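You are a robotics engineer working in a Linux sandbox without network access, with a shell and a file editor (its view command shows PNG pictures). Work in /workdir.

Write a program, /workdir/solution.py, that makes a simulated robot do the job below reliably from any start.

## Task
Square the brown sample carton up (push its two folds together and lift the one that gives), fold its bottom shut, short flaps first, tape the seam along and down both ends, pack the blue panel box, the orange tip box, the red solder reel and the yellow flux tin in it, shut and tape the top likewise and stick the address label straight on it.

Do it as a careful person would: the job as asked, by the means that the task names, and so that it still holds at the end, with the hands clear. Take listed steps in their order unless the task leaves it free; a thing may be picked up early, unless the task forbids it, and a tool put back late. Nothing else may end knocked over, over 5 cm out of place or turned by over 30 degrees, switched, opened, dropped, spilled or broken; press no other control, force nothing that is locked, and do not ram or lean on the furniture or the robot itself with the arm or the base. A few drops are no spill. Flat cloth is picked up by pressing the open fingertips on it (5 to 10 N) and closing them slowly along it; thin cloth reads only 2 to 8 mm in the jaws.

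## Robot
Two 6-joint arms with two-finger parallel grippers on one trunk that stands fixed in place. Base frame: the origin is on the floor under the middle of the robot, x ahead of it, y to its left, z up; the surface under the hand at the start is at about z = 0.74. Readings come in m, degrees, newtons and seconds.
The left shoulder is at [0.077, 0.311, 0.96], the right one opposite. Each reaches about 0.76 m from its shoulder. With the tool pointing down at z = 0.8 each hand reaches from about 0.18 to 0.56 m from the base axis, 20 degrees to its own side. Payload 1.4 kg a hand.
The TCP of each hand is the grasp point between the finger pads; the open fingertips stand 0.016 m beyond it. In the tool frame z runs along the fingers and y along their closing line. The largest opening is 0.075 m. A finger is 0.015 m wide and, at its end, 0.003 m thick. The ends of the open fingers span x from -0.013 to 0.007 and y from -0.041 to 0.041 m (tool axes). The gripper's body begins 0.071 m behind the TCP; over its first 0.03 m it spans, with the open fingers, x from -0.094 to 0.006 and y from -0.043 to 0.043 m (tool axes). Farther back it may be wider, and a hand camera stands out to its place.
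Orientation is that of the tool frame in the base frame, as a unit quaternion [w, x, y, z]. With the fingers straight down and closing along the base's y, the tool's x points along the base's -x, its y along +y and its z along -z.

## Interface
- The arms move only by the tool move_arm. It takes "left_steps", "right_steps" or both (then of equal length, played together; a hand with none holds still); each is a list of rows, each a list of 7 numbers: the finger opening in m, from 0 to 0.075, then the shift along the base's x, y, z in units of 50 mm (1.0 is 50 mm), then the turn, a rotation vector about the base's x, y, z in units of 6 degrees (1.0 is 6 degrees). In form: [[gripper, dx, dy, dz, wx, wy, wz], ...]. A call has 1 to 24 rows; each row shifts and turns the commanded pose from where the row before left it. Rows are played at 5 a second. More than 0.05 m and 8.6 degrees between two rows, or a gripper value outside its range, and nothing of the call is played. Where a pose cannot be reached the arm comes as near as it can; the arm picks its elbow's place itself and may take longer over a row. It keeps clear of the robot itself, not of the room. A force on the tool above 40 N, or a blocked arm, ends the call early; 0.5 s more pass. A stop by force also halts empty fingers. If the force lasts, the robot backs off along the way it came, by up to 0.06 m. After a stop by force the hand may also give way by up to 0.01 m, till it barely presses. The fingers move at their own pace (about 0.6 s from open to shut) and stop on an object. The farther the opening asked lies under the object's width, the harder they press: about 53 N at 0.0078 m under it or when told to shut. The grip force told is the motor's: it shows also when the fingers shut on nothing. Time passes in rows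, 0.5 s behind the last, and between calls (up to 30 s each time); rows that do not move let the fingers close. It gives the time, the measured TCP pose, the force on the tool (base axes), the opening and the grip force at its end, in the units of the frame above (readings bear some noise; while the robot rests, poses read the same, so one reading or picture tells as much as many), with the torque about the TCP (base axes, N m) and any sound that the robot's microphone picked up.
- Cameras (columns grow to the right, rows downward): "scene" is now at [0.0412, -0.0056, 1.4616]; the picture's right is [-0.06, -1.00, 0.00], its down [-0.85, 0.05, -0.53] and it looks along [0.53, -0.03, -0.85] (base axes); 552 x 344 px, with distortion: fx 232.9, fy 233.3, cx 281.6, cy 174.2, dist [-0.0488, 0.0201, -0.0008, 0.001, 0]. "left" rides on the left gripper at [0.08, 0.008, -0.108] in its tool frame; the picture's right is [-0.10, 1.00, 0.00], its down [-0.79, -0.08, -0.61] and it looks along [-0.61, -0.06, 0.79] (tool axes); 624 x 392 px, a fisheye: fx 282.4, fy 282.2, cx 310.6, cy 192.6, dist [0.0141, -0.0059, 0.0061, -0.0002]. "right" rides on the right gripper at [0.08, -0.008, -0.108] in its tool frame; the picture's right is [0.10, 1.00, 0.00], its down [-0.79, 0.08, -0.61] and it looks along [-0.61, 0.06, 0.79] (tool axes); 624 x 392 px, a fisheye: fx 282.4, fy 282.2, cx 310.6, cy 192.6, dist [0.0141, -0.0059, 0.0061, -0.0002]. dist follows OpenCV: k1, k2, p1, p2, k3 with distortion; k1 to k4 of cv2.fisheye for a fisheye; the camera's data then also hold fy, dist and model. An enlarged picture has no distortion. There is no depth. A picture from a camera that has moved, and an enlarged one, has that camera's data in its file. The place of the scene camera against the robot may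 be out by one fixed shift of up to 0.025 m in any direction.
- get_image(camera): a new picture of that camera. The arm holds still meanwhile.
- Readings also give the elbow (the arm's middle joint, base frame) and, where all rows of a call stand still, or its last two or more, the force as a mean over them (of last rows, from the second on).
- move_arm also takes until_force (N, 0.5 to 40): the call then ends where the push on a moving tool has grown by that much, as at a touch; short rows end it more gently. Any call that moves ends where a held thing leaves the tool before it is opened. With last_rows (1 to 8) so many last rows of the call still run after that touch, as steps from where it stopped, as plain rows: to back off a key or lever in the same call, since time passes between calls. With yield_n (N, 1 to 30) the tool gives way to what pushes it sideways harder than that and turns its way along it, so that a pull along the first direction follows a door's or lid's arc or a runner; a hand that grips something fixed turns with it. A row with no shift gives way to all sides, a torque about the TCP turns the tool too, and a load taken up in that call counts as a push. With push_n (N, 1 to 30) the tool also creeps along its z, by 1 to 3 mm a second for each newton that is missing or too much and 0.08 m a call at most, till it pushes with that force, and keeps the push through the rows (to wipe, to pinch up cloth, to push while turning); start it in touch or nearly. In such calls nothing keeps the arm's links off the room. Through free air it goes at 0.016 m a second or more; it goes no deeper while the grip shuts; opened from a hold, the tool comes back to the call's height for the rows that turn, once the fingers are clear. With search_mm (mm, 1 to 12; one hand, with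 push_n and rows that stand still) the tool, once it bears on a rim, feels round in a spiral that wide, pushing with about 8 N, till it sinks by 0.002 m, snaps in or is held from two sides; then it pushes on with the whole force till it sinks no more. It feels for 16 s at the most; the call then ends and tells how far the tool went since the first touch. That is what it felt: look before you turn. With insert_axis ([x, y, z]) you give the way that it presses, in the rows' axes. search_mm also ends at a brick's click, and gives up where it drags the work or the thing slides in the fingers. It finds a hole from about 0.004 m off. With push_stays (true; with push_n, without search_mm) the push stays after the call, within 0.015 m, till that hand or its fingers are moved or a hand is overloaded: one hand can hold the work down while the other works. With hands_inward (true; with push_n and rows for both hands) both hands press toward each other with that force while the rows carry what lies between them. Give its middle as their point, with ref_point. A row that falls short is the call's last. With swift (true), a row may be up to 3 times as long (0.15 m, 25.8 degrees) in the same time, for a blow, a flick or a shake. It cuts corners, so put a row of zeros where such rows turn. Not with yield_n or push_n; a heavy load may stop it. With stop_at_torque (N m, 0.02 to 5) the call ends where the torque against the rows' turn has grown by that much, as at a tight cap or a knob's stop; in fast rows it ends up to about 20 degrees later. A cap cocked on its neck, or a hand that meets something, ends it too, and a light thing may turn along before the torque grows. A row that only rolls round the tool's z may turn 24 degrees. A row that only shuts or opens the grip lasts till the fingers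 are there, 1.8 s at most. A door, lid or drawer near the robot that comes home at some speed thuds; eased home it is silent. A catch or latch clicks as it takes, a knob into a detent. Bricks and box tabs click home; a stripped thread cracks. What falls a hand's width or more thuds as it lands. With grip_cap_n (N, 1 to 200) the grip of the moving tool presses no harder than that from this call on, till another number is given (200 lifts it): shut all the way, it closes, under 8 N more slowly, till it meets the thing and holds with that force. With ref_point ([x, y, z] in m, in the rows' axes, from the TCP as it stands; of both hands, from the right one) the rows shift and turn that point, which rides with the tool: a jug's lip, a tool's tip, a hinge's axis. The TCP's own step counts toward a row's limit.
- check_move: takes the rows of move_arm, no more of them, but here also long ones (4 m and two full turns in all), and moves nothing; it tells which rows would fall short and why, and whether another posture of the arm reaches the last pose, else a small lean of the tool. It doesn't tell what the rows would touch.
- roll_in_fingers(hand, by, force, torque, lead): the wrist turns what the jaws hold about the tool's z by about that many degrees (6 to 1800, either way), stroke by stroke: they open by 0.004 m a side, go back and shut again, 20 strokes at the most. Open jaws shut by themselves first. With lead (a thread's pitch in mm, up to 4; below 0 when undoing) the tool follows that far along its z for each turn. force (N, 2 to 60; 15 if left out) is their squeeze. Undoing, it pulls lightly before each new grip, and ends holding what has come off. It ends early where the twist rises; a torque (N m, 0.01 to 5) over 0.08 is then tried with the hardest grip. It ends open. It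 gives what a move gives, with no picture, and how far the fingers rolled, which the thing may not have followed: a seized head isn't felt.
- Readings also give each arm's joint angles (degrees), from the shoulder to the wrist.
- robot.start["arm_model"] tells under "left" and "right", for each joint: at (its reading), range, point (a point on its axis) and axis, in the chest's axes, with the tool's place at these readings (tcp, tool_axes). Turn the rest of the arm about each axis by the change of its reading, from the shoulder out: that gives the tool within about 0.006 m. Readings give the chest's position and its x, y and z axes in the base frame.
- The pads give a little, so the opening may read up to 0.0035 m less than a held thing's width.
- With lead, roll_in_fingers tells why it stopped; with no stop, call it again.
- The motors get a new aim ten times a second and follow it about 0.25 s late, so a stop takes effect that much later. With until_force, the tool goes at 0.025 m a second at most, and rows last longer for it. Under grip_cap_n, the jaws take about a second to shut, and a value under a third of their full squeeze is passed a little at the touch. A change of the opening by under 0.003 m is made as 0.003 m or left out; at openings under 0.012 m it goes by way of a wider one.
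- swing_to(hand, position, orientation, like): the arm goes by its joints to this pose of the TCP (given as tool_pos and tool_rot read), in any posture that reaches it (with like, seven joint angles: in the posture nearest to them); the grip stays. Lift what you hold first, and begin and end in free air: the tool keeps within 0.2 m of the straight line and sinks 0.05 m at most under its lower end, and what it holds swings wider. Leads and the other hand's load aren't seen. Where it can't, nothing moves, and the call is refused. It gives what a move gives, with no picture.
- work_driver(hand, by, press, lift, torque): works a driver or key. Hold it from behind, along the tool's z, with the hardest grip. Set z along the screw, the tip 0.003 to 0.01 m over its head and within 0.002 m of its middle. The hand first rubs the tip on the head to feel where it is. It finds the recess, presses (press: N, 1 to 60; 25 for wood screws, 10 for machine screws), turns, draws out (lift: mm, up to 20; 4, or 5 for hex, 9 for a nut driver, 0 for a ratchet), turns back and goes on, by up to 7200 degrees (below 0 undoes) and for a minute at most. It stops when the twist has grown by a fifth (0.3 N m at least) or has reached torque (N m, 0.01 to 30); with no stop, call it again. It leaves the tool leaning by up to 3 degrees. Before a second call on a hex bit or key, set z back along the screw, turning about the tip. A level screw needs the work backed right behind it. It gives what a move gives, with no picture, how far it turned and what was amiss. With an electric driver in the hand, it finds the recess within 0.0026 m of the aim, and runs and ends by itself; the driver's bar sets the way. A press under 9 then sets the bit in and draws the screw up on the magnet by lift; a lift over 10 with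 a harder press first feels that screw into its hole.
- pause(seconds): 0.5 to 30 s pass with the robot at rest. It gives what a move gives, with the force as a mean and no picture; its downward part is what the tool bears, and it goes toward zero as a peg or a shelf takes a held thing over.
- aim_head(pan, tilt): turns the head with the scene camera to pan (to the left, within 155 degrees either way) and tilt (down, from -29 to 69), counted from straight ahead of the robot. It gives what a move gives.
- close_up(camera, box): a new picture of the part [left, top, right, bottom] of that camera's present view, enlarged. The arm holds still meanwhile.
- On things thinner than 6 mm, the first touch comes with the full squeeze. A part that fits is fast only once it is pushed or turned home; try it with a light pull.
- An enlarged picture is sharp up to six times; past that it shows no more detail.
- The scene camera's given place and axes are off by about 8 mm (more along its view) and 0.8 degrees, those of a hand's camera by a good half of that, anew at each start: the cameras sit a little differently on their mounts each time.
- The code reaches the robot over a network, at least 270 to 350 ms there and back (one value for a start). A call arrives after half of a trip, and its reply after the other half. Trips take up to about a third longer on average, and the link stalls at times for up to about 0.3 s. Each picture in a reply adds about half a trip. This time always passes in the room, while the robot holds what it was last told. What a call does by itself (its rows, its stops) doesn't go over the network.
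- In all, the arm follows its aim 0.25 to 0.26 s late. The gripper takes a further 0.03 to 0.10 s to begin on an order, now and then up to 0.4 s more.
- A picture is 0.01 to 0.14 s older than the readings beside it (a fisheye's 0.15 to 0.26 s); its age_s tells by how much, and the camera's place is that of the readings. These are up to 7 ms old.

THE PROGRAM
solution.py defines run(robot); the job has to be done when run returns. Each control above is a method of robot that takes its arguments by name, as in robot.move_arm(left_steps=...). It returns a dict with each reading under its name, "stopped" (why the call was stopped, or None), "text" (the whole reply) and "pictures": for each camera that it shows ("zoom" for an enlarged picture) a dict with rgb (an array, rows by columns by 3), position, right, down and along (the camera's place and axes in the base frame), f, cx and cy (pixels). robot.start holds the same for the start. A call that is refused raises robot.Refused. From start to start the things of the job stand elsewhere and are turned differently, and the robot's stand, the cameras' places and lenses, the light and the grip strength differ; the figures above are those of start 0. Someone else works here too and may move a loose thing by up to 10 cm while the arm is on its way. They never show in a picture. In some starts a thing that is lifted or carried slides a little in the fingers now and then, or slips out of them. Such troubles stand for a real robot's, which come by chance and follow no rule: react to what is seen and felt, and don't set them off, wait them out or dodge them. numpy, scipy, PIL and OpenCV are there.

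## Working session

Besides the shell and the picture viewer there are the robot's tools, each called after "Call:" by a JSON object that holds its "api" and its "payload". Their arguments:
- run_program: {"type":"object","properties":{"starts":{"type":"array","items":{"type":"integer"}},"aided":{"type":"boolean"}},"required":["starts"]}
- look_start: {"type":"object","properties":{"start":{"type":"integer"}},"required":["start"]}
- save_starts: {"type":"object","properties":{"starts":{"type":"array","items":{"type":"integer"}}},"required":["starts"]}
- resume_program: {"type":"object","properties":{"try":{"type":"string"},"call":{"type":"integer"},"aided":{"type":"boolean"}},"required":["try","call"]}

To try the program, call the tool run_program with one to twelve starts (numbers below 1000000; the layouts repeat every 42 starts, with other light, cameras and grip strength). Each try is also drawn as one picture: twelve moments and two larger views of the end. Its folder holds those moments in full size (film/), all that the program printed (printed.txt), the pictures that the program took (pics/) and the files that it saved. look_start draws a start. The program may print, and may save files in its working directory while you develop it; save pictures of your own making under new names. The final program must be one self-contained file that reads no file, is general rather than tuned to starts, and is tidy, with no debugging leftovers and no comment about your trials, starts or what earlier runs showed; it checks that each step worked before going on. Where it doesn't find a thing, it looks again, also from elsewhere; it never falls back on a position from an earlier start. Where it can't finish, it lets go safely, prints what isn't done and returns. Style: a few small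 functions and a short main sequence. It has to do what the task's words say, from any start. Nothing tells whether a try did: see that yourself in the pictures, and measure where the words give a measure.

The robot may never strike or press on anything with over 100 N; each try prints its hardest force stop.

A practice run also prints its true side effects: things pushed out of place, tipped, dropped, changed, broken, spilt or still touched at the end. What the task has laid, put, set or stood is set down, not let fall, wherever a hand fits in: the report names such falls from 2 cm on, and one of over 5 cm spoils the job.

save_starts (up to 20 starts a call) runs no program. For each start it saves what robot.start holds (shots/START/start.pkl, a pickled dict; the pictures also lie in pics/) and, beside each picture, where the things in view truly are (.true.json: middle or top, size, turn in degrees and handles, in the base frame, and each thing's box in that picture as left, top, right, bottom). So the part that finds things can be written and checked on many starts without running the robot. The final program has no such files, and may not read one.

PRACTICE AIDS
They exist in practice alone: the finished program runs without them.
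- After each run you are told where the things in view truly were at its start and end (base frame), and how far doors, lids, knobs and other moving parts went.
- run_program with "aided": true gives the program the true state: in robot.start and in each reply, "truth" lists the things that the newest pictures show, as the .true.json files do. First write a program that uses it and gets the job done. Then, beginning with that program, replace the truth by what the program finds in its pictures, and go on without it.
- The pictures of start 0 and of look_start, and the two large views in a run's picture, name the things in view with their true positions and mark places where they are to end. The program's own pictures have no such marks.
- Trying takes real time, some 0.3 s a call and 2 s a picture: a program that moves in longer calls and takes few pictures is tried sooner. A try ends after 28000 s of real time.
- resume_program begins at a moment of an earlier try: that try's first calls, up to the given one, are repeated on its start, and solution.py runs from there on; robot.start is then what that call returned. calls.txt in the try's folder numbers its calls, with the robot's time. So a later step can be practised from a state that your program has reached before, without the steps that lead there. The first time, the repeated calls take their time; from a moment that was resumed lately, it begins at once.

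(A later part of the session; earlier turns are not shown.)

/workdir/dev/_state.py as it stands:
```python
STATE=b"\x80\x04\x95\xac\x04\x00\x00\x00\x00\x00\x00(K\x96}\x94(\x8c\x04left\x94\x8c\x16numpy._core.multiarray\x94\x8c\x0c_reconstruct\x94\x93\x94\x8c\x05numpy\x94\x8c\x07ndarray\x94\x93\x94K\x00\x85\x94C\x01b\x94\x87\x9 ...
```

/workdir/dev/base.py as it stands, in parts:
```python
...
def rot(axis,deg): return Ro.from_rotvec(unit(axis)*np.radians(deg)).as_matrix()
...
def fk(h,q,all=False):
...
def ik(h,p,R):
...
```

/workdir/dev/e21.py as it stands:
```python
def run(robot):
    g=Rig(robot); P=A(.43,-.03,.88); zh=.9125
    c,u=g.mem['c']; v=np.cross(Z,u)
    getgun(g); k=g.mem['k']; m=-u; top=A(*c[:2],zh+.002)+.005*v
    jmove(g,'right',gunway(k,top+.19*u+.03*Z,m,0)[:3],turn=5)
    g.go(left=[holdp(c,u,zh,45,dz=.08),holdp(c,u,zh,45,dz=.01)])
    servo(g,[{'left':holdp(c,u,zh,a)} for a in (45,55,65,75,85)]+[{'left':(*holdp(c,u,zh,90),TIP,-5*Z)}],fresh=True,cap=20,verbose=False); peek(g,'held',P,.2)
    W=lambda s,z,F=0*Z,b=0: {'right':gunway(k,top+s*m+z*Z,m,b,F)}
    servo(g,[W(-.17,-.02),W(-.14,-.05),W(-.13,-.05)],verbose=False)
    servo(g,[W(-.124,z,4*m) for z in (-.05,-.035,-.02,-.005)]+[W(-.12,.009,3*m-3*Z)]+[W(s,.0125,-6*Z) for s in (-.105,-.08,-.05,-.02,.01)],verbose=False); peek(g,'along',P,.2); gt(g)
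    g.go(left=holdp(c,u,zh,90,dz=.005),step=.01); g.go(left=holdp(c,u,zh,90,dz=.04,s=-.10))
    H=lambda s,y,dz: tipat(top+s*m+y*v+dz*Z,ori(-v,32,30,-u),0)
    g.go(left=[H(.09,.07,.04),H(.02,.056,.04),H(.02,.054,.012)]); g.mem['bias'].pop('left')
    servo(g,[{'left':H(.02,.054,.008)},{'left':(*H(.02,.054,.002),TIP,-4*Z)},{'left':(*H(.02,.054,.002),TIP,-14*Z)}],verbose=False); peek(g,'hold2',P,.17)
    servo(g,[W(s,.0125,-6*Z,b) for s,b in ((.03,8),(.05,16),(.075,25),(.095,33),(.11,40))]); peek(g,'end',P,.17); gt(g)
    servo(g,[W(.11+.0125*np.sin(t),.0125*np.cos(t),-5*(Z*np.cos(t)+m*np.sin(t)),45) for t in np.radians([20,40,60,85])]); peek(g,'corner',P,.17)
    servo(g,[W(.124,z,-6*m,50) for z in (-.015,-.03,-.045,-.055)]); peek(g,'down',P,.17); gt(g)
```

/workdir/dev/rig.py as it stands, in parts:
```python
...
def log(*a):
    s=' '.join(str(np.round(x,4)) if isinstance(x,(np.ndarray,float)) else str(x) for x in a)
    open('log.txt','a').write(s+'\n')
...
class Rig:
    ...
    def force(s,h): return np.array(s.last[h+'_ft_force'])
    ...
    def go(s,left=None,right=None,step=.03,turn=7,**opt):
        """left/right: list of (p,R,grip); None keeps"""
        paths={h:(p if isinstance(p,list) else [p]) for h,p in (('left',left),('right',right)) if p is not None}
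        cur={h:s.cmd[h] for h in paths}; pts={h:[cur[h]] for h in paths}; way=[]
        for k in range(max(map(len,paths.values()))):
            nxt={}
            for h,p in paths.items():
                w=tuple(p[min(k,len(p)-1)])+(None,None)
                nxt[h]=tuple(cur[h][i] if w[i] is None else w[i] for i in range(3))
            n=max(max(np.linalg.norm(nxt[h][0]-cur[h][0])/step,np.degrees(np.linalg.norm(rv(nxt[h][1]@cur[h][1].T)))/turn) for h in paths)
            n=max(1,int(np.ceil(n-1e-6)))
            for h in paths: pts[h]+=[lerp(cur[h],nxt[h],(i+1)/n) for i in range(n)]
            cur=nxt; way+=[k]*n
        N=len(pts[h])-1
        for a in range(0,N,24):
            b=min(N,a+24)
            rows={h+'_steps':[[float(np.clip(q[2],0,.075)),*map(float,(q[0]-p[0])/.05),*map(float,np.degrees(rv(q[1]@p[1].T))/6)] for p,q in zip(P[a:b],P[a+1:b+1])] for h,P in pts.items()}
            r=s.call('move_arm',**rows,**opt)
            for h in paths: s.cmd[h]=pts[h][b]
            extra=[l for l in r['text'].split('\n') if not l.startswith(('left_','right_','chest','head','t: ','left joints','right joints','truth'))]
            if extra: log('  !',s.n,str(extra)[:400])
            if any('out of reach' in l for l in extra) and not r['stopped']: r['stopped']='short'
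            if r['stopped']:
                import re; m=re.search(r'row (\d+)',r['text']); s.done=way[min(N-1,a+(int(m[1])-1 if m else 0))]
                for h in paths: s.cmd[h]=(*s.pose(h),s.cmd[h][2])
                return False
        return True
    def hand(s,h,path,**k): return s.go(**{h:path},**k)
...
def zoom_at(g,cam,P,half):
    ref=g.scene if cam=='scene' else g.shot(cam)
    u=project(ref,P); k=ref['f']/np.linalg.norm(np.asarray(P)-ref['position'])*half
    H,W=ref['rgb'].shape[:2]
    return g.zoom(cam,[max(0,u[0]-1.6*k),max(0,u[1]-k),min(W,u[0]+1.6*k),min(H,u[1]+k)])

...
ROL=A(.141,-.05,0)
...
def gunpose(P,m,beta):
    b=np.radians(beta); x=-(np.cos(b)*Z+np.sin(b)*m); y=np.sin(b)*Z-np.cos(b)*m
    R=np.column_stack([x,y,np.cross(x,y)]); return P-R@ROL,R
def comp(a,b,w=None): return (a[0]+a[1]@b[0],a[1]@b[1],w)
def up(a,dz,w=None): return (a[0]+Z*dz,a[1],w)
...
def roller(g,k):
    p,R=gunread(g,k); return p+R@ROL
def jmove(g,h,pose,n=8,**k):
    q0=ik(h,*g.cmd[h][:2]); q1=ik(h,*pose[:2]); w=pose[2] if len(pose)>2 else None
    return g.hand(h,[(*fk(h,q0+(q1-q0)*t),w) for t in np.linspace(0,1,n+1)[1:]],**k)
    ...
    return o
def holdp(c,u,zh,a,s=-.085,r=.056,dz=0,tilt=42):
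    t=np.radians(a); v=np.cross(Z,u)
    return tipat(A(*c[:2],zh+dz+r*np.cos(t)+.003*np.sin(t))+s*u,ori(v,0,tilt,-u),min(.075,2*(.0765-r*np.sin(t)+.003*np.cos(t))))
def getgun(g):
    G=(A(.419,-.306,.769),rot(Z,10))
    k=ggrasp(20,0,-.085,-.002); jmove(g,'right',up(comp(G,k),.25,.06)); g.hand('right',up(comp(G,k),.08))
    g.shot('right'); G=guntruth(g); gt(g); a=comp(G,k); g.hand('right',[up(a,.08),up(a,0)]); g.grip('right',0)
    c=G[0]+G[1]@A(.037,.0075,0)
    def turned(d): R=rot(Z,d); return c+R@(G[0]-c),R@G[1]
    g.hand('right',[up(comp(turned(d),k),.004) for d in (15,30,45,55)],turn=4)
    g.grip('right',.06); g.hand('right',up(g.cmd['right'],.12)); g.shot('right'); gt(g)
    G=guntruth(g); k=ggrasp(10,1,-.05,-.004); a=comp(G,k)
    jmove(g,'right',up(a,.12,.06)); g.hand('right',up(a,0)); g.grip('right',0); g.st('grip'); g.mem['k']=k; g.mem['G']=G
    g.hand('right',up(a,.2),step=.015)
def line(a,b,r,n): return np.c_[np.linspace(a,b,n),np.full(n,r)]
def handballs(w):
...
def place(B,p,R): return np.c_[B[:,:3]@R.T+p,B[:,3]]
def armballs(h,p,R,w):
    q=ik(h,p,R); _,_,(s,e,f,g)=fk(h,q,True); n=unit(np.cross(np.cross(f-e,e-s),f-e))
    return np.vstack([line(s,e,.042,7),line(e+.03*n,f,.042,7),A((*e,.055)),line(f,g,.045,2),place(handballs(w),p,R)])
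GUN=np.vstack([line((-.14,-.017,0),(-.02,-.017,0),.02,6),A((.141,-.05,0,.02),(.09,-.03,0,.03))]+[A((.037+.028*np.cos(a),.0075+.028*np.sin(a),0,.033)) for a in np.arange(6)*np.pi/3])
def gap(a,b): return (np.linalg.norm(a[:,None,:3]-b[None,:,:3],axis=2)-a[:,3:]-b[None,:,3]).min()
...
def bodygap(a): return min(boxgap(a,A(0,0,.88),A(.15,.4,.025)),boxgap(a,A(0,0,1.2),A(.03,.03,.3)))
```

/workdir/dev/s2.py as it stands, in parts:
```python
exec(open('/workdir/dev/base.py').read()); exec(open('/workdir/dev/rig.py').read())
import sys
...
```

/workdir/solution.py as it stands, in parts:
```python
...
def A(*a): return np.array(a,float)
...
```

View /workdir/view/a.png

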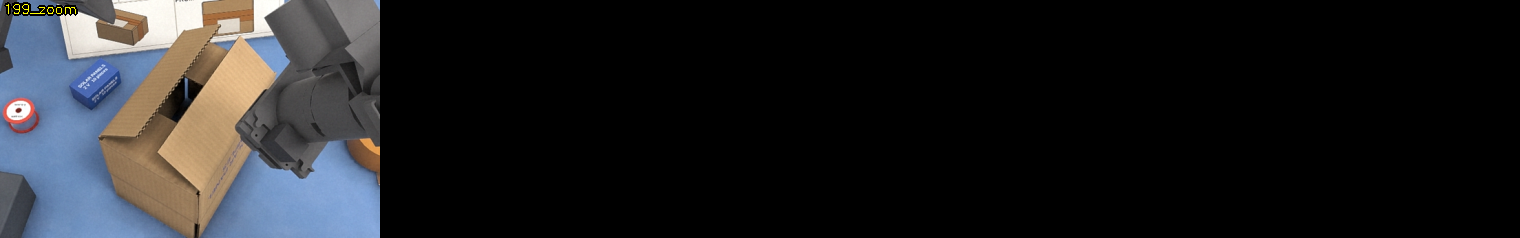

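```bash
cd /workdir; python3 - <<'EOF'
o=open('runs/036_start0/solution.py').read()
a=o.index('TIP=A(-.003'); b=o.index('def holdp'); c=o.index('def getgun'); d=o.index('def line(')
print(a,b,c,d)
s=open('dev/rig.py').read()
i=s.index('def line(')
s=s[:i]+o[a:d]+s[i:]
open('dev/rig.py','w').write(s)
EOF
cat > dev/names.py <<'EOF'
import sys,symtable,builtins
src=open(sys.argv[1]).read(); top=symtable.symtable(src,'s','exec')
known={s.get_name() for s in top.get_symbols() if s.is_assigned() or s.is_imported() or s.is_namespace()}|set(dir(builtins))|{'STATE'}
def walk(t):
    for s in t.get_symbols():
        if s.is_global() and s.is_referenced() and s.get_name() not in known: print('UNDEFINED',s.get_name(),'in',t.get_name())
    for c in t.get_children(): walk(c)
walk(top)
EOF
sed -i 's/&& date/\&\& python3 dev\/names.py solution.py \&\& date/' dev/mk; grep -c "^def getgun" dev/rig.py; sed -i 's/    getgun(g); k=/    k=/' dev/e21.py; python3 -c "
import pickle;print(list(pickle.load(open('runs/038_start0/state.pkl','rb'))))"; tail -2 runs/038_start0/calls.txt
```

```text
16357 15488 15703 18038
1
[150, 151, 152, 153, 154, 155, 156, 157, 158, 159, 160, 161, 162, 163]
163 341.7 s move_arm
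164 345.3 s move_arm
```

```bash
cd /workdir; dev/state 38 163; sed -i "s/    k=g.mem\['k'\]/    g.hand('right',up(g.cmd['right'],.2),step=.015); k=g.mem['k']/" dev/e21.py; dev/mk dev/_state.py dev/e21.py; head -5 dev/e21.py
```

```text
11:32:51
def run(robot):
    g=Rig(robot); P=A(.43,-.03,.88); zh=.9125
    c,u=g.mem['c']; v=np.cross(Z,u)
    g.hand('right',up(g.cmd['right'],.2),step=.015); k=g.mem['k']; m=-u; top=A(*c[:2],zh+.002)+.005*v
    jmove(g,'right',gunway(k,top+.19*u+.03*Z,m,0)[:3],turn=5)
```

Call:
{"api": "resume_program", "payload": {"try": "038_start0", "call": 163, "aided": true}}

```text
start 0: the program ran to its end; ended at 472 s after 94 calls; force stops 0; side effects: so carton is still touched; so gun is still touched; so carton front bottom is still touched; picture: runs/039_start0/film.png
truly, at the start (base frame, m): brown sample carton middle [0.383, 0.045, 0.742], turned -84.0 degrees; blue panel box middle [0.605, 0.133, 0.759], turned -42.0 degrees; brown sample carton inside top [0.341, 0.041, 0.818], turned -84.0 degrees; orange tip box middle [0.675, -0.425, 0.752], turned 100.0 degrees; red solder reel middle [0.546, 0.259, 0.756], turned 84.0 degrees; yellow flux tin middle [0.498, -0.507, 0.755], turned 174.0 degrees; address label middle [0.324, 0.3, 0.815], turned -103.0 degrees; label feeder middle [0.356, 0.293, 0.777], turned -103.0 degrees; red tape gun middle [0.419, -0.306, 0.769], turned 10.0 degrees; brown sample carton right bottom flap middle [0.32, -0.148, 0.744], turned to -0.0 degrees (shut 90.0, open 0.0); brown sample carton back bottom flap middle [0.313, -0.113, 0.751], turned to 0.0 degrees (shut 90.0, open 0.0); brown sample carton right wall middle [0.402, -0.139, 0.744], turned to 2.0 degrees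 (shut 90.0, open 0.0)
truly, at the end (base frame, m): brown sample carton middle [0.468, 0.03, 0.864], turned -42.0 degrees; blue panel box middle [0.615, 0.14, 0.759], turned -42.0 degrees; brown sample carton inside top [0.519, 0.087, 0.906], turned -42.0 degrees; orange tip box middle [0.675, -0.425, 0.752], turned 100.0 degrees; red solder reel middle [0.546, 0.259, 0.756], turned 84.0 degrees; yellow flux tin middle [0.498, -0.507, 0.755], turned 174.0 degrees; address label middle [0.324, 0.3, 0.815], turned -103.0 degrees; brown sample carton front bottom flap middle [0.488, 0.053, 0.934], turned to 54.8 degrees (shut 90.0, open 0.0); red tape gun middle [0.278, 0.09, 0.975], turned -29.0 degrees; brown sample carton left bottom flap middle [0.464, 0.138, 0.909], turned to 89.2 degrees (shut 90.0, open 0.0); brown sample carton back bottom flap middle [0.548, 0.124, 0.935], turned to 52.7 degrees (shut 90.0, open 0.0); brown sample carton left wall middle [0.435, 0.163, 0.864], turned to 91.0 degrees (shut 90.0, open 0.0); brown sample carton right bottom flap middle [0.572, 0.038, 0.909], turned to 88.4 degrees (shut 90.0, open 0.0); brown sample carton front top flap middle [0.468, 0.031, 0.778], turned to 1.3 degrees (shut 90.0, open 0.0); brown sample carton back wall middle [0.568, 0.146, 0.864], turned to 89.0 degrees (shut 90.0, open 0.0); brown sample carton left top flap middle [0.435, 0.163, 0.781], turned to 0.0 degrees (shut 90.0, open 0.0)
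truly, parts that move: brown sample carton right bottom flap turns from 90 (shut) to 0 (open) degrees: -0 at the start, -0 to 88.9 on the way, 88.4 at the end; brown sample carton back bottom flap turns from 90 (shut) to 0 (open) degrees: 0 at the start, 0 to 55.3 on the way, 52.7 at the end; brown sample carton right wall turns from 90 (shut) to 0 (open) degrees: 2 at the start, 2 to 91.2 on the way, 91 at the end; brown sample carton front bottom flap turns from 90 (shut) to 0 (open) degrees: 53.2 at the start, 51.7 to 54.8 on the way, 54.8 at the end; brown sample carton back wall turns from 90 (shut) to 0 (open) degrees: 92 at the start, 88.8 to 92.6 on the way, 89 at the end; brown sample carton left bottom flap turns from 90 (shut) to 0 (open) degrees: 89.9 at the start, 89.2 to 89.9 on the way, 89.2 at the end; brown sample carton left wall turns from 90 (shut) to 0 (open) degrees: 88 at the start, 87.4 to 91.2 on the way, 91 at the end; brown sample carton front top flap turns from 90 (shut) to 0 (open) degrees: 1.6 at the start, -1.5 to 1.6 on the way, 1.3 at the end
```

```bash
cd /workdir; cat $(dev/last)/log.txt | cut -c1-200 | grep -v "^#"; dev/v 4 380 zoom
```

```text
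    C [0.462, -0.078, 0.864] -18.0 90 [0.22, 0.096, 0.004] bbf=53 btf=0 bw=92 fbf=53 ftf=0 lbf=89 ltf=0 lw=87
  ! 205 ['stops so far: 1', 'stopped in row 4 (right hand): the arm was blocked; the commanded pose is now the measured one']
STOP stopped in row 4 (right hand): the arm was blocked; the commanded pose is now the measured one
  ! 206 ['stops so far: 1']
  ! 207 ['stops so far: 1']
  ! 208 ['stops so far: 1']
  ! 209 ['stops so far: 1']
  ! 210 ['stops so far: 1']
  ! 211 ['stops so far: 1']
    C [0.441, 0.036, 0.864] -43.0 90 [0.22, 0.096, 0.004] bbf=52 bw=92 fbf=53 ftf=-1 lbf=89 ltf=0 lw=87 rbf=88
    gun {'name': 'red tape gun', 'centre': [0.474, -0.048, 1.065], 'size': [0.307, 0.125, 0.058], 'yaw': 117.0, 'tilt': 92, 'foot_top_z': [0.908, 1.222], 'handles': [[0.462, -0.044, 1.159]]}
  ! 213 ['stops so far: 1']
  ! 214 ['stops so far: 1']
  ! 215 ['stops so far: 1']
  ! 216 ['stops so far: 1']
  ! 217 ['stops so far: 1']
  ! 218 ['stops so far: 1']
  ! 219 ['stops so far: 1']
  ! 220 ['stops so far: 1']
  ! 221 ['stops so far: 1']
  ! 222 ['stops so far: 1']
  ! 223 ['stops so far: 1']
  ! 224 ['stops so far: 1']
    C [0.467, 0.03, 0.864] -42.0 90 [0.22, 0.096, 0.004] bbf=52 bw=88 fbf=54 ftf=1 lbf=89 lw=91 rbf=88 rw=91
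  ! 226 ['stops so far: 1']
  ! 227 ['stops so far: 1']
  ! 228 ['stops so far: 1']
  sv 228 3 r [-1  0 11] [-0.4 -3.7  4.8]
  ! 229 ['stops so far: 1']
  ! 230 ['stops so far: 1']
  sv 230 2 r [-3 -1 11] [-1.7 -4.2  6.6]
  ! 231 ['stops so far: 1']
  ! 232 ['stops so far: 1']
  ! 233 ['stops so far: 1']
  sv 233 3 r [-5 -1 11] [-2.4 -3.7  7.1]
  ! 234 ['stops so far: 1']
  ! 235 ['stops so far: 1']
  sv 235 2 r [-3  0 13] [-3.4 -3.4  7.3]
  ! 236 ['stops so far: 1']
  ! 237 ['stops so far: 1']
  sv 237 2 r [-3  1 13] [-4.6 -3.3  7.6]
    C [0.467, 0.03, 0.864] -42.0 90 [0.22, 0.096, 0.004] bbf=52 bw=88 fbf=54 ftf=1 lbf=89 lw=91 rbf=88 rw=91
    gun {'name': 'red tape gun', 'centre': [0.311, 0.069, 1.068], 'size': [0.307, 0.125, 0.058], 'yaw': -29.0, 'tilt': 91, 'foot_top_z': [0.908, 1.228], 'handles': [[0.249, 0.104, 1.131]]}
  ! 239 ['stops so far: 1']
  ! 240 ['stops so far: 1']
  ! 241 ['stops so far: 1']
  sv 241 3 r [-6 -1  9] [-6.6 -3.3  8.6]
  ! 242 ['stops so far: 1']
  ! 243 ['stops so far: 1']
  ! 244 ['stops so far: 1']
  sv 244 3 r [-7  1  8] [-5.9 -2.8  8.8]
  ! 245 ['stops so far: 1']
  ! 246 ['stops so far: 1']
  ! 247 ['stops so far: 1']
  sv 247 3 r [-8  5  7] [-4.8 -2.2  8.3]
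  ! 248 ['stops so far: 1']
  ! 249 ['stops so far: 1']
  ! 250 ['stops so far: 1']
  sv 250 3 r [-8  6  2] [-4.2 -1.9  7.9]
    C [0.468, 0.03, 0.864] -42.0 90 [0.22, 0.096, 0.004] bbf=52 bw=89 fbf=54 ftf=1 lbf=89 lw=91 rbf=88 rw=91
  ! 252 ['stops so far: 1']
  ! 253 ['stops so far: 1']
  sv 253 2 r [-6  1  0] [-3.3 -1.   7.5]
  ! 254 ['stops so far: 1']
  sv 254 1 r [-6  3  1] [-3.2 -0.9  7.7]
  ! 255 ['stops so far: 1']
  sv 255 1 r [-7  2  0] [-2.5 -0.5  7.4]
  ! 256 ['stops so far: 1']
  sv 256 1 r [-5  0 -1] [-1.9 -0.3  7.2]
    C [0.468, 0.03, 0.864] -42.0 90 [0.22, 0.096, 0.004] bbf=52 bw=89 fbf=54 ftf=1 lbf=89 lw=91 rbf=88 rw=91
    gun {'name': 'red tape gun', 'centre': [0.278, 0.09, 0.975], 'size': [0.307, 0.125, 0.058], 'yaw': -29.0, 'tilt': 91, 'foot_top_z': [0.827, 1.123], 'handles': [[0.207, 0.13, 1.023]]}
```

View /workdir/view/a.png

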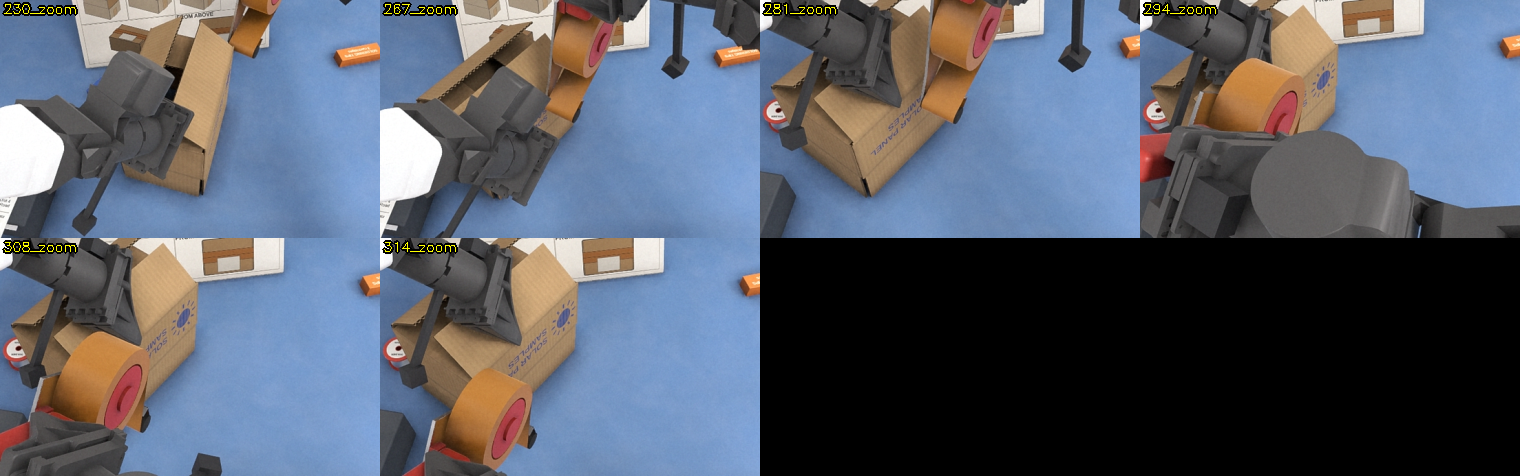

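```bash
cd /workdir; python3 - <<'EOF'
s=open('dev/e21.py').read()
s=s.replace("jmove(g,'right',gunway(k,top+.19*u+.03*Z,m,0)[:3],turn=5)","g.hand('right',up(g.cmd['right'],.08)); jmove(g,'right',gunway(k,A(.5,-.36,.98),rot(Z,110)@X,0)[:3],turn=5); g.hand('right',gunway(k,top+.16*u+.09*Z,m,0)[:3],turn=5)")
s=s.replace("servo(g,[W(-.17,-.02),W(-.14,-.05),W(-.13,-.05)],verbose=False)","servo(g,[W(-.155,.03),W(-.15,-.02),W(-.14,-.05),W(-.13,-.05)],verbose=False)")
open('dev/e21.py','w').write(s)
s=open('dev/rig.py').read()
s=s.replace("'right joints','truth')","'right joints','truth','stops so far')")
open('dev/rig.py','w').write(s)
EOF
dev/mk dev/_state.py dev/e21.py; python3 - <<'EOF'
exec(open('/workdir/dev/base.py').read()); exec(open('/workdir/dev/rig.py').read()); exec(open('/workdir/dev/_state.py').read())
n,cmd,sc,mem=pickle.loads(STATE); k=mem['k']; c,u=mem['c']; m=-u; top=A(*c[:2],.9145)
a=up(cmd['right'],.28); q0=ik('right',*a[:2]); q1=ik('right',*gunway(k,A(.5,-.36,.98),rot(Z,110)@X,0)[:2]); print(q0,q1,ik('right',*gunway(k,top+.16*u+.09*Z,m,0)[:2]))
for t in np.linspace(0,1,6):
    p,R=fk('right',q0+(q1-q0)*t); Rg=R@k[1].T; print(p-Rg@k[0]+Rg@ROL)
EOF
```

```text
11:36:57
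[-32.412   21.7337  65.9466  90.6375  80.1411  99.7331] [-24.8879  -0.3071  95.6135   8.6693  45.9727  -9.8134] [  4.7753  31.9657  47.4647  26.3958  39.5482 -12.3296]
[ 0.5665 -0.3207  1.049 ]
[ 0.5319 -0.2552  1.0847]
[ 0.4764 -0.2227  1.0763]
[ 0.4381 -0.2345  1.0326]
[ 0.4451 -0.2871  0.9865]
[ 0.5  -0.36  0.98]
```

```bash
cd /workdir; sed -i "s/up(g.cmd\['right'\],.08)); jmove/up(g.cmd['right'],.02)); jmove/" dev/e21.py; dev/mk dev/_state.py dev/e21.py
```

```text
11:37:06
```

Call:
{"api": "resume_program", "payload": {"try": "038_start0", "call": 163, "aided": true}}

```text
start 0: the program ran to its end; ended at 465 s after 88 calls; force stops 0; side effects: so carton back bottom is still touched; so gun is still touched; picture: runs/040_start0/film.png
truly, at the start (base frame, m): brown sample carton middle [0.383, 0.045, 0.742], turned -84.0 degrees; blue panel box middle [0.605, 0.133, 0.759], turned -42.0 degrees; brown sample carton inside top [0.341, 0.041, 0.818], turned -84.0 degrees; orange tip box middle [0.675, -0.425, 0.752], turned 100.0 degrees; red solder reel middle [0.546, 0.259, 0.756], turned 84.0 degrees; yellow flux tin middle [0.498, -0.507, 0.755], turned 174.0 degrees; address label middle [0.324, 0.3, 0.815], turned -103.0 degrees; label feeder middle [0.356, 0.293, 0.777], turned -103.0 degrees; red tape gun middle [0.419, -0.306, 0.769], turned 10.0 degrees; brown sample carton right bottom flap middle [0.32, -0.148, 0.744], turned to -0.0 degrees (shut 90.0, open 0.0); brown sample carton back bottom flap middle [0.313, -0.113, 0.751], turned to 0.0 degrees (shut 90.0, open 0.0); brown sample carton right wall middle [0.402, -0.139, 0.744], turned to 2.0 degrees (shut 90.0, open 0.0)
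truly, at the end (base frame, m): brown sample carton middle [0.399, -0.089, 0.864], turned -33.0 degrees; blue panel box middle [0.605, 0.133, 0.759], turned -42.0 degrees; brown sample carton inside top [0.442, -0.025, 0.906], turned -33.0 degrees; orange tip box middle [0.675, -0.425, 0.752], turned 100.0 degrees; red solder reel middle [0.546, 0.259, 0.756], turned 84.0 degrees; yellow flux tin middle [0.498, -0.507, 0.755], turned 174.0 degrees; address label middle [0.324, 0.3, 0.815], turned -103.0 degrees; brown sample carton back bottom flap middle [0.467, 0.005, 0.912], turned to 90.3 degrees (shut 90.0, open 0.0); brown sample carton back wall middle [0.488, 0.036, 0.864], turned to 92.1 degrees (shut 90.0, open 0.0); red tape gun middle [0.279, 0.091, 0.976], turned -30.0 degrees; brown sample carton left bottom flap middle [0.382, 0.013, 0.908], turned to 90.0 degrees (shut 90.0, open 0.0); brown sample carton front bottom flap middle [0.42, -0.057, 0.912], turned to 90.3 degrees (shut 90.0, open 0.0); brown sample carton left wall middle [0.351, 0.036, 0.864], turned to 87.9 degrees (shut 90.0, open 0.0); brown sample carton right bottom flap middle [0.506, -0.066, 0.908], turned to 90.0 degrees (shut 90.0, open 0.0); brown sample carton back top flap middle [0.488, 0.036, 0.778], turned to 0.2 degrees (shut 90.0, open 0.0); brown sample carton right wall middle [0.537, -0.088, 0.864], turned to 87.9 degrees (shut 90.0, open 0.0)
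truly, parts that move: brown sample carton right bottom flap turns from 90 (shut) to 0 (open) degrees: -0 at the start, -0 to 90.1 on the way, 90 at the end; brown sample carton back bottom flap turns from 90 (shut) to 0 (open) degrees: 0 at the start, 0 to 90.3 on the way, 90.3 at the end; brown sample carton right wall turns from 90 (shut) to 0 (open) degrees: 2 at the start, 2 to 87.9 on the way, 87.9 at the end; brown sample carton back wall turns from 90 (shut) to 0 (open) degrees: 92 at the start, 92 to 92.2 on the way, 92.1 at the end; brown sample carton left bottom flap turns from 90 (shut) to 0 (open) degrees: 89.9 at the start, 89.9 to 90 on the way, 90 at the end; brown sample carton front bottom flap turns from 90 (shut) to 0 (open) degrees: 53.2 at the start, 53.2 to 90.3 on the way, 90.3 at the end; brown sample carton left wall turns from 90 (shut) to 0 (open) degrees: 88 at the start, 87.8 to 88 on the way, 87.9 at the end; brown sample carton back top flap turns from 90 (shut) to 0 (open) degrees: -0.3 at the start, -0.3 to 0.6 on the way, 0.2 at the end
```

```bash
cd /workdir; cat $(dev/last)/log.txt | cut -c1-200 | grep -v "^#"; dev/v 4 380 zoom
```

```text
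    C [0.4, -0.089, 0.864] -34.0 90 [0.22, 0.096, 0.004] bbf=89 bw=92 fbf=90 ftf=0 lbf=90 ltf=0 lw=87 rbf=90
  ! 194 ['heard: rip']
  ! 196 ['heard: rip']
  ! 197 ['heard: rip']
  ! 200 ['heard: rip']
  ! 202 ['heard: rip']
  ! 203 ['heard: rip']
  ! 204 ['heard: rip']
  ! 207 ['heard: rip']
  ! 208 ['heard: rip']
  ! 209 ['heard: rip']
    C [0.4, -0.088, 0.864] -33.0 90 [0.22, 0.096, 0.004] bbf=90 bw=92 fbf=90 ftf=1 lbf=90 ltf=0 lw=87 rbf=90
    gun {'name': 'red tape gun', 'centre': [0.475, -0.048, 1.065], 'size': [0.307, 0.125, 0.058], 'yaw': 105.0, 'tilt': 92, 'foot_top_z': [0.908, 1.222], 'handles': [[0.461, -0.044, 1.159]]}
    C [0.399, -0.089, 0.864] -33.0 90 [0.22, 0.096, 0.004] bbf=90 btf=0 bw=92 fbf=90 lbf=90 lw=87 rbf=90 rw=87
  ! 219 ['heard: rip']
  sv 221 3 r [-6  5  5] [-0.7 -2.2  0.1]
  sv 224 3 r [ 4 -1  6] [-1.3 -0.  -1.7]
  ! 225 ['heard: rip']
  sv 227 3 r [2 5 8] [-2.5 -1.1 -1.7]
  ! 228 ['heard: rip']
  sv 228 1 r [0 2 9] [-1.5 -0.1 -3.6]
  sv 231 3 r [2 2 8] [-2.6  0.1 -4.4]
    C [0.399, -0.089, 0.864] -33.0 90 [0.22, 0.096, 0.004] bbf=90 btf=0 bw=92 fbf=90 lbf=90 lw=87 rbf=90 rw=87
    gun {'name': 'red tape gun', 'centre': [0.315, 0.067, 1.067], 'size': [0.307, 0.125, 0.058], 'yaw': -29.0, 'tilt': 92, 'foot_top_z': [0.908, 1.225], 'handles': [[0.252, 0.103, 1.127]]}
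  sv 235 3 r [ 3 -1  9] [-2.2 -0.3 -4.8]
  sv 238 3 r [ 4 -3 11] [-2.7 -0.2 -5.7]
  sv 241 3 r [ 5 -3 13] [-3.6  0.5 -6.9]
  sv 244 3 r [-6  3 -7] [-3.1 -0.8  5.3]
    C [0.399, -0.089, 0.864] -33.0 90 [0.22, 0.096, 0.004] bbf=90 btf=0 bw=92 fbf=90 lbf=90 lw=87 rbf=90 rw=87
  sv 247 2 r [-2  2  2] [-2.5 -0.8  4.6]
  sv 248 1 r [-3  1  0] [-2.8 -0.7  4.5]
  sv 249 1 r [-2  0  0] [-2.9 -0.6  4.3]
  sv 250 1 r [-3  0  0] [-3.1 -0.5  4.4]
    C [0.399, -0.089, 0.864] -33.0 90 [0.22, 0.096, 0.004] bbf=90 btf=0 bw=92 fbf=90 lbf=90 lw=87 rbf=90 rw=87
    gun {'name': 'red tape gun', 'centre': [0.279, 0.091, 0.976], 'size': [0.307, 0.125, 0.058], 'yaw': -30.0, 'tilt': 90, 'foot_top_z': [0.829, 1.123], 'handles': [[0.207, 0.132, 1.024]]}
```

View /workdir/view/a.png

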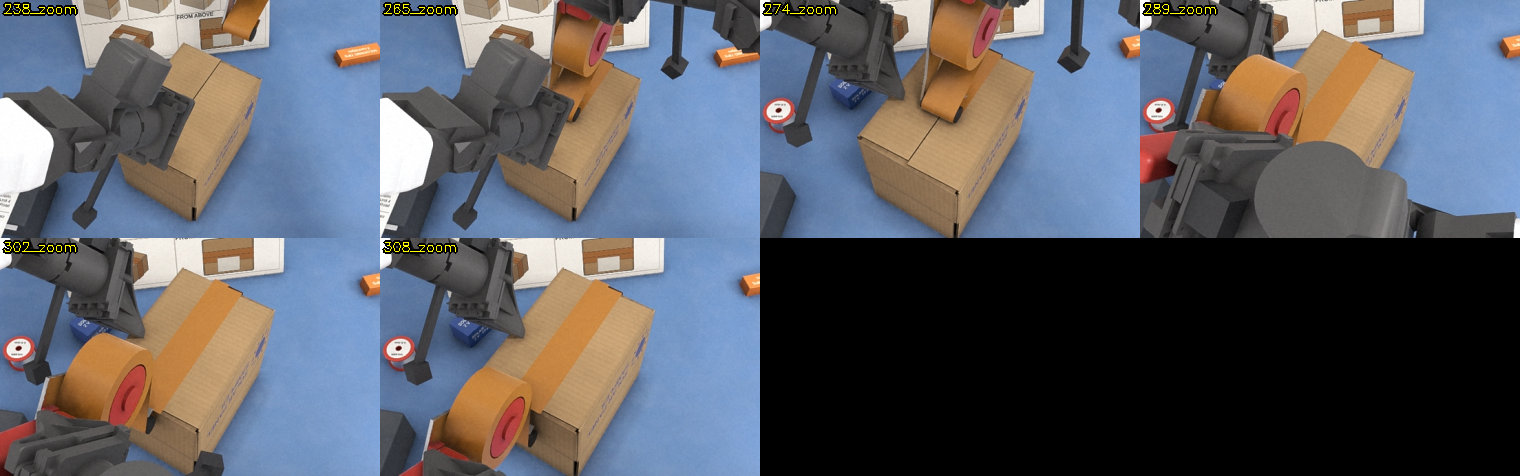

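```bash
cd /workdir; cat > dev/e22.py <<'EOF'
def run(robot):
    g=Rig(robot); P=A(.36,.03,.88); zh=.9125
    c,u=g.mem['c']; v=np.cross(Z,u); k=g.mem['k']; m=-u; top=A(*c[:2],zh+.002)+.005*v
    W=lambda s,z,F=0*Z,b=0: {'right':gunway(k,top+s*m+z*Z,m,b,F)}
    for z,b in ((-.03,50),(-.03,56),(-.03,62),(-.03,68),(-.015,68),(-.005,68),(-.02,68),(-.035,68),(-.05,68)):
        servo(g,[W(.124,z,-6*m,b)],verbose=False,reps=2); r=roller(g,k)-top; log(g.n,'z,b',z,b,'s %.4f v %.4f z %.4f'%(r@m,r@v,r@Z),np.round(g.force('right')@m))
    zoom_at(g,'scene',P,.08)
EOF
dev/state 40 248; dev/mk dev/_state.py dev/e22.py; python3 - <<'EOF'
exec(open('/workdir/dev/base.py').read()); exec(open('/workdir/dev/rig.py').read()); exec(open('/workdir/dev/_state.py').read())
n,cmd,sc,mem=pickle.loads(STATE); k=mem['k']; c,u=mem['c']; m=-u; top=A(*c[:2],.9145)
LB=armballs('left',*cmd['left'])
for z,b in ((-.03,50),(-.03,68),(-.05,68),(-.05,80)):
    G=gunpose(top+.124*m+z*Z,m,b); p,R,_=comp(G,k); B=np.vstack([armballs('right',p,R,.022)[7:],place(GUN,*G)]); print(ik('right',p,R),bodygap(B),gap(B,LB))
EOF
```

```text
11:40:15
[ 81.7942   2.407  133.7002 -38.4639 122.9431 -46.2574] 0.025763684419101165 0.04577101766110606
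[ 89.5541  18.4169 134.3069 -57.6687 132.418  -64.8883] -0.012891142170103655 0.03450718122002642
[ 89.5541  22.38   135.3156 -62.6405 132.418  -64.8883] -0.012891142170103655 0.038743170283095825
[ 92.4967  35.7284 132.9194 -76.1594 136.0108 -78.3581] -0.02725011437258317 0.043566455734068484
```

```bash
cd /workdir; ls; ls dev; wc -l dev/*.py; cat dev/base.py
```

```text
__pycache__
dev
pics
runs
shots
solution.py
start0
view
_state.py
base.py
e1.py
e10.py
e11.py
e12.py
e13.py
e14.py
e15.py
e16.py
e17.py
e18.py
e19.py
e2.py
e20.py
e21.py
e22.py
e3.py
e4.py
e5.py
e6.py
e7.py
e8.py
e9.py
last
lay.py
mk
names.py
ortho.py
rig.py
s1.py
s2.py
scene0.py
state
tile.py
v
    1 dev/_state.py
   42 dev/base.py
   20 dev/e1.py
   11 dev/e10.py
   15 dev/e11.py
   22 dev/e12.py
   14 dev/e13.py
   15 dev/e14.py
    8 dev/e15.py
   12 dev/e16.py
   18 dev/e17.py
   10 dev/e18.py
   16 dev/e19.py
    9 dev/e2.py
   35 dev/e20.py
   17 dev/e21.py
    7 dev/e22.py
   25 dev/e3.py
   18 dev/e4.py
   26 dev/e5.py
   16 dev/e6.py
   21 dev/e7.py
   16 dev/e8.py
   20 dev/e9.py
   30 dev/lay.py
    8 dev/names.py
   16 dev/ortho.py
  300 dev/rig.py
   33 dev/s1.py
   27 dev/s2.py
    2 dev/scene0.py
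   20 dev/tile.py
  850 total
import numpy as np, cv2, pickle
from scipy.spatial.transform import Rotation as Ro
np.set_printoptions(precision=4,suppress=True,linewidth=200)
SIDE={'left':1,'right':-1}
def A(*a): return np.array(a,float)
def unit(v): v=np.asarray(v,float); return v/np.linalg.norm(v)
def rot(axis,deg): return Ro.from_rotvec(unit(axis)*np.radians(deg)).as_matrix()
X,Y,Z=np.eye(3)
def q2R(q): return Ro.from_quat([q[1],q[2],q[3],q[0]]).as_matrix()
def R2q(R): q=Ro.from_matrix(R).as_quat(); return [q[3],q[0],q[1],q[2]]
def rv(R): return Ro.from_matrix(R).as_rotvec()
def frame(z,x):
    z=unit(z); x=unit(np.asarray(x,float)-z*np.dot(x,z)); return np.column_stack([x,np.cross(z,x),z])
DOWN=frame(-Z,-X)
LO=A(-148,-88,2,-88,2,-118); HI=A(173,118,175,88,178,118)
def fk(h,q,all=False):
    s=SIDE[h]; q=list(q)
    if len(q)==7: q=q[:2]+q[3:]
    R=rot(Z,-s*q[0]); p=A(.06,.3*s,.96)+R@A(.02,0,0); pts=[p]
    R=R@rot(Y,q[1]); p=p+R@A(0,0,.264); pts.append(p)
    R=R@rot(Y,q[2]-90); p=p+R@A(.245,0,.06); pts.append(p)
    R=R@rot(Y,q[3]); p=p+R@A(.074,0,0); pts.append(p)
    R=R@rot(Z,s*(q[4]-90))@rot(X,-s*q[5]); p=p+R@A(.1663,0,-.044)
    R=R@np.array([[0,0,1.],[0,1,0],[-1,0,0]])
    return (p,R,pts) if all else (p,R)
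def ik(h,p,R):
    s=SIDE[h]; w=p-.1663*R[:,2]-.044*R[:,0]-A(.06,.3*s,.96)
    yaw=np.degrees(np.arctan2(w[1],w[0])); B=rot(Z,yaw); w=B.T@w; Rl=B.T@R
    side=np.degrees(np.arcsin(np.clip(Rl[1,2],-1,1))); pit=np.degrees(np.arctan2(-Rl[2,2],Rl[0,2]))
    if pit<-90: pit+=360
    M=(rot(Y,pit)@rot(Z,side)).T@Rl
    roll=np.degrees(np.arctan2(M[2,1],M[1,1]))
    u=w-rot(Y,pit)@A(.074,0,0)-A(.02,0,0); d=np.hypot(u[0],u[2]); l1,l2=.264,np.hypot(.245,.06)
    c=(l1*l1+d*d-l2*l2)/(2*l1*d)
    if abs(c)>1: return None
    q2=np.degrees(np.arctan2(u[0],u[2])-np.arccos(c))
    f=u-rot(Y,q2)@A(0,0,.264)
    fp=np.degrees(np.arctan2(-f[2],f[0])+np.arctan2(.06,.245))
    return A(-s*yaw,q2,(fp-q2+90+90)%360-90,(pit-fp+180)%360-180,90+s*side,-s*roll)
def margin(h,p,R):
    q=ik(h,p,R)
    return -99 if q is None else min((q-LO).min(),(HI-q).min(),q[2]-16)
```

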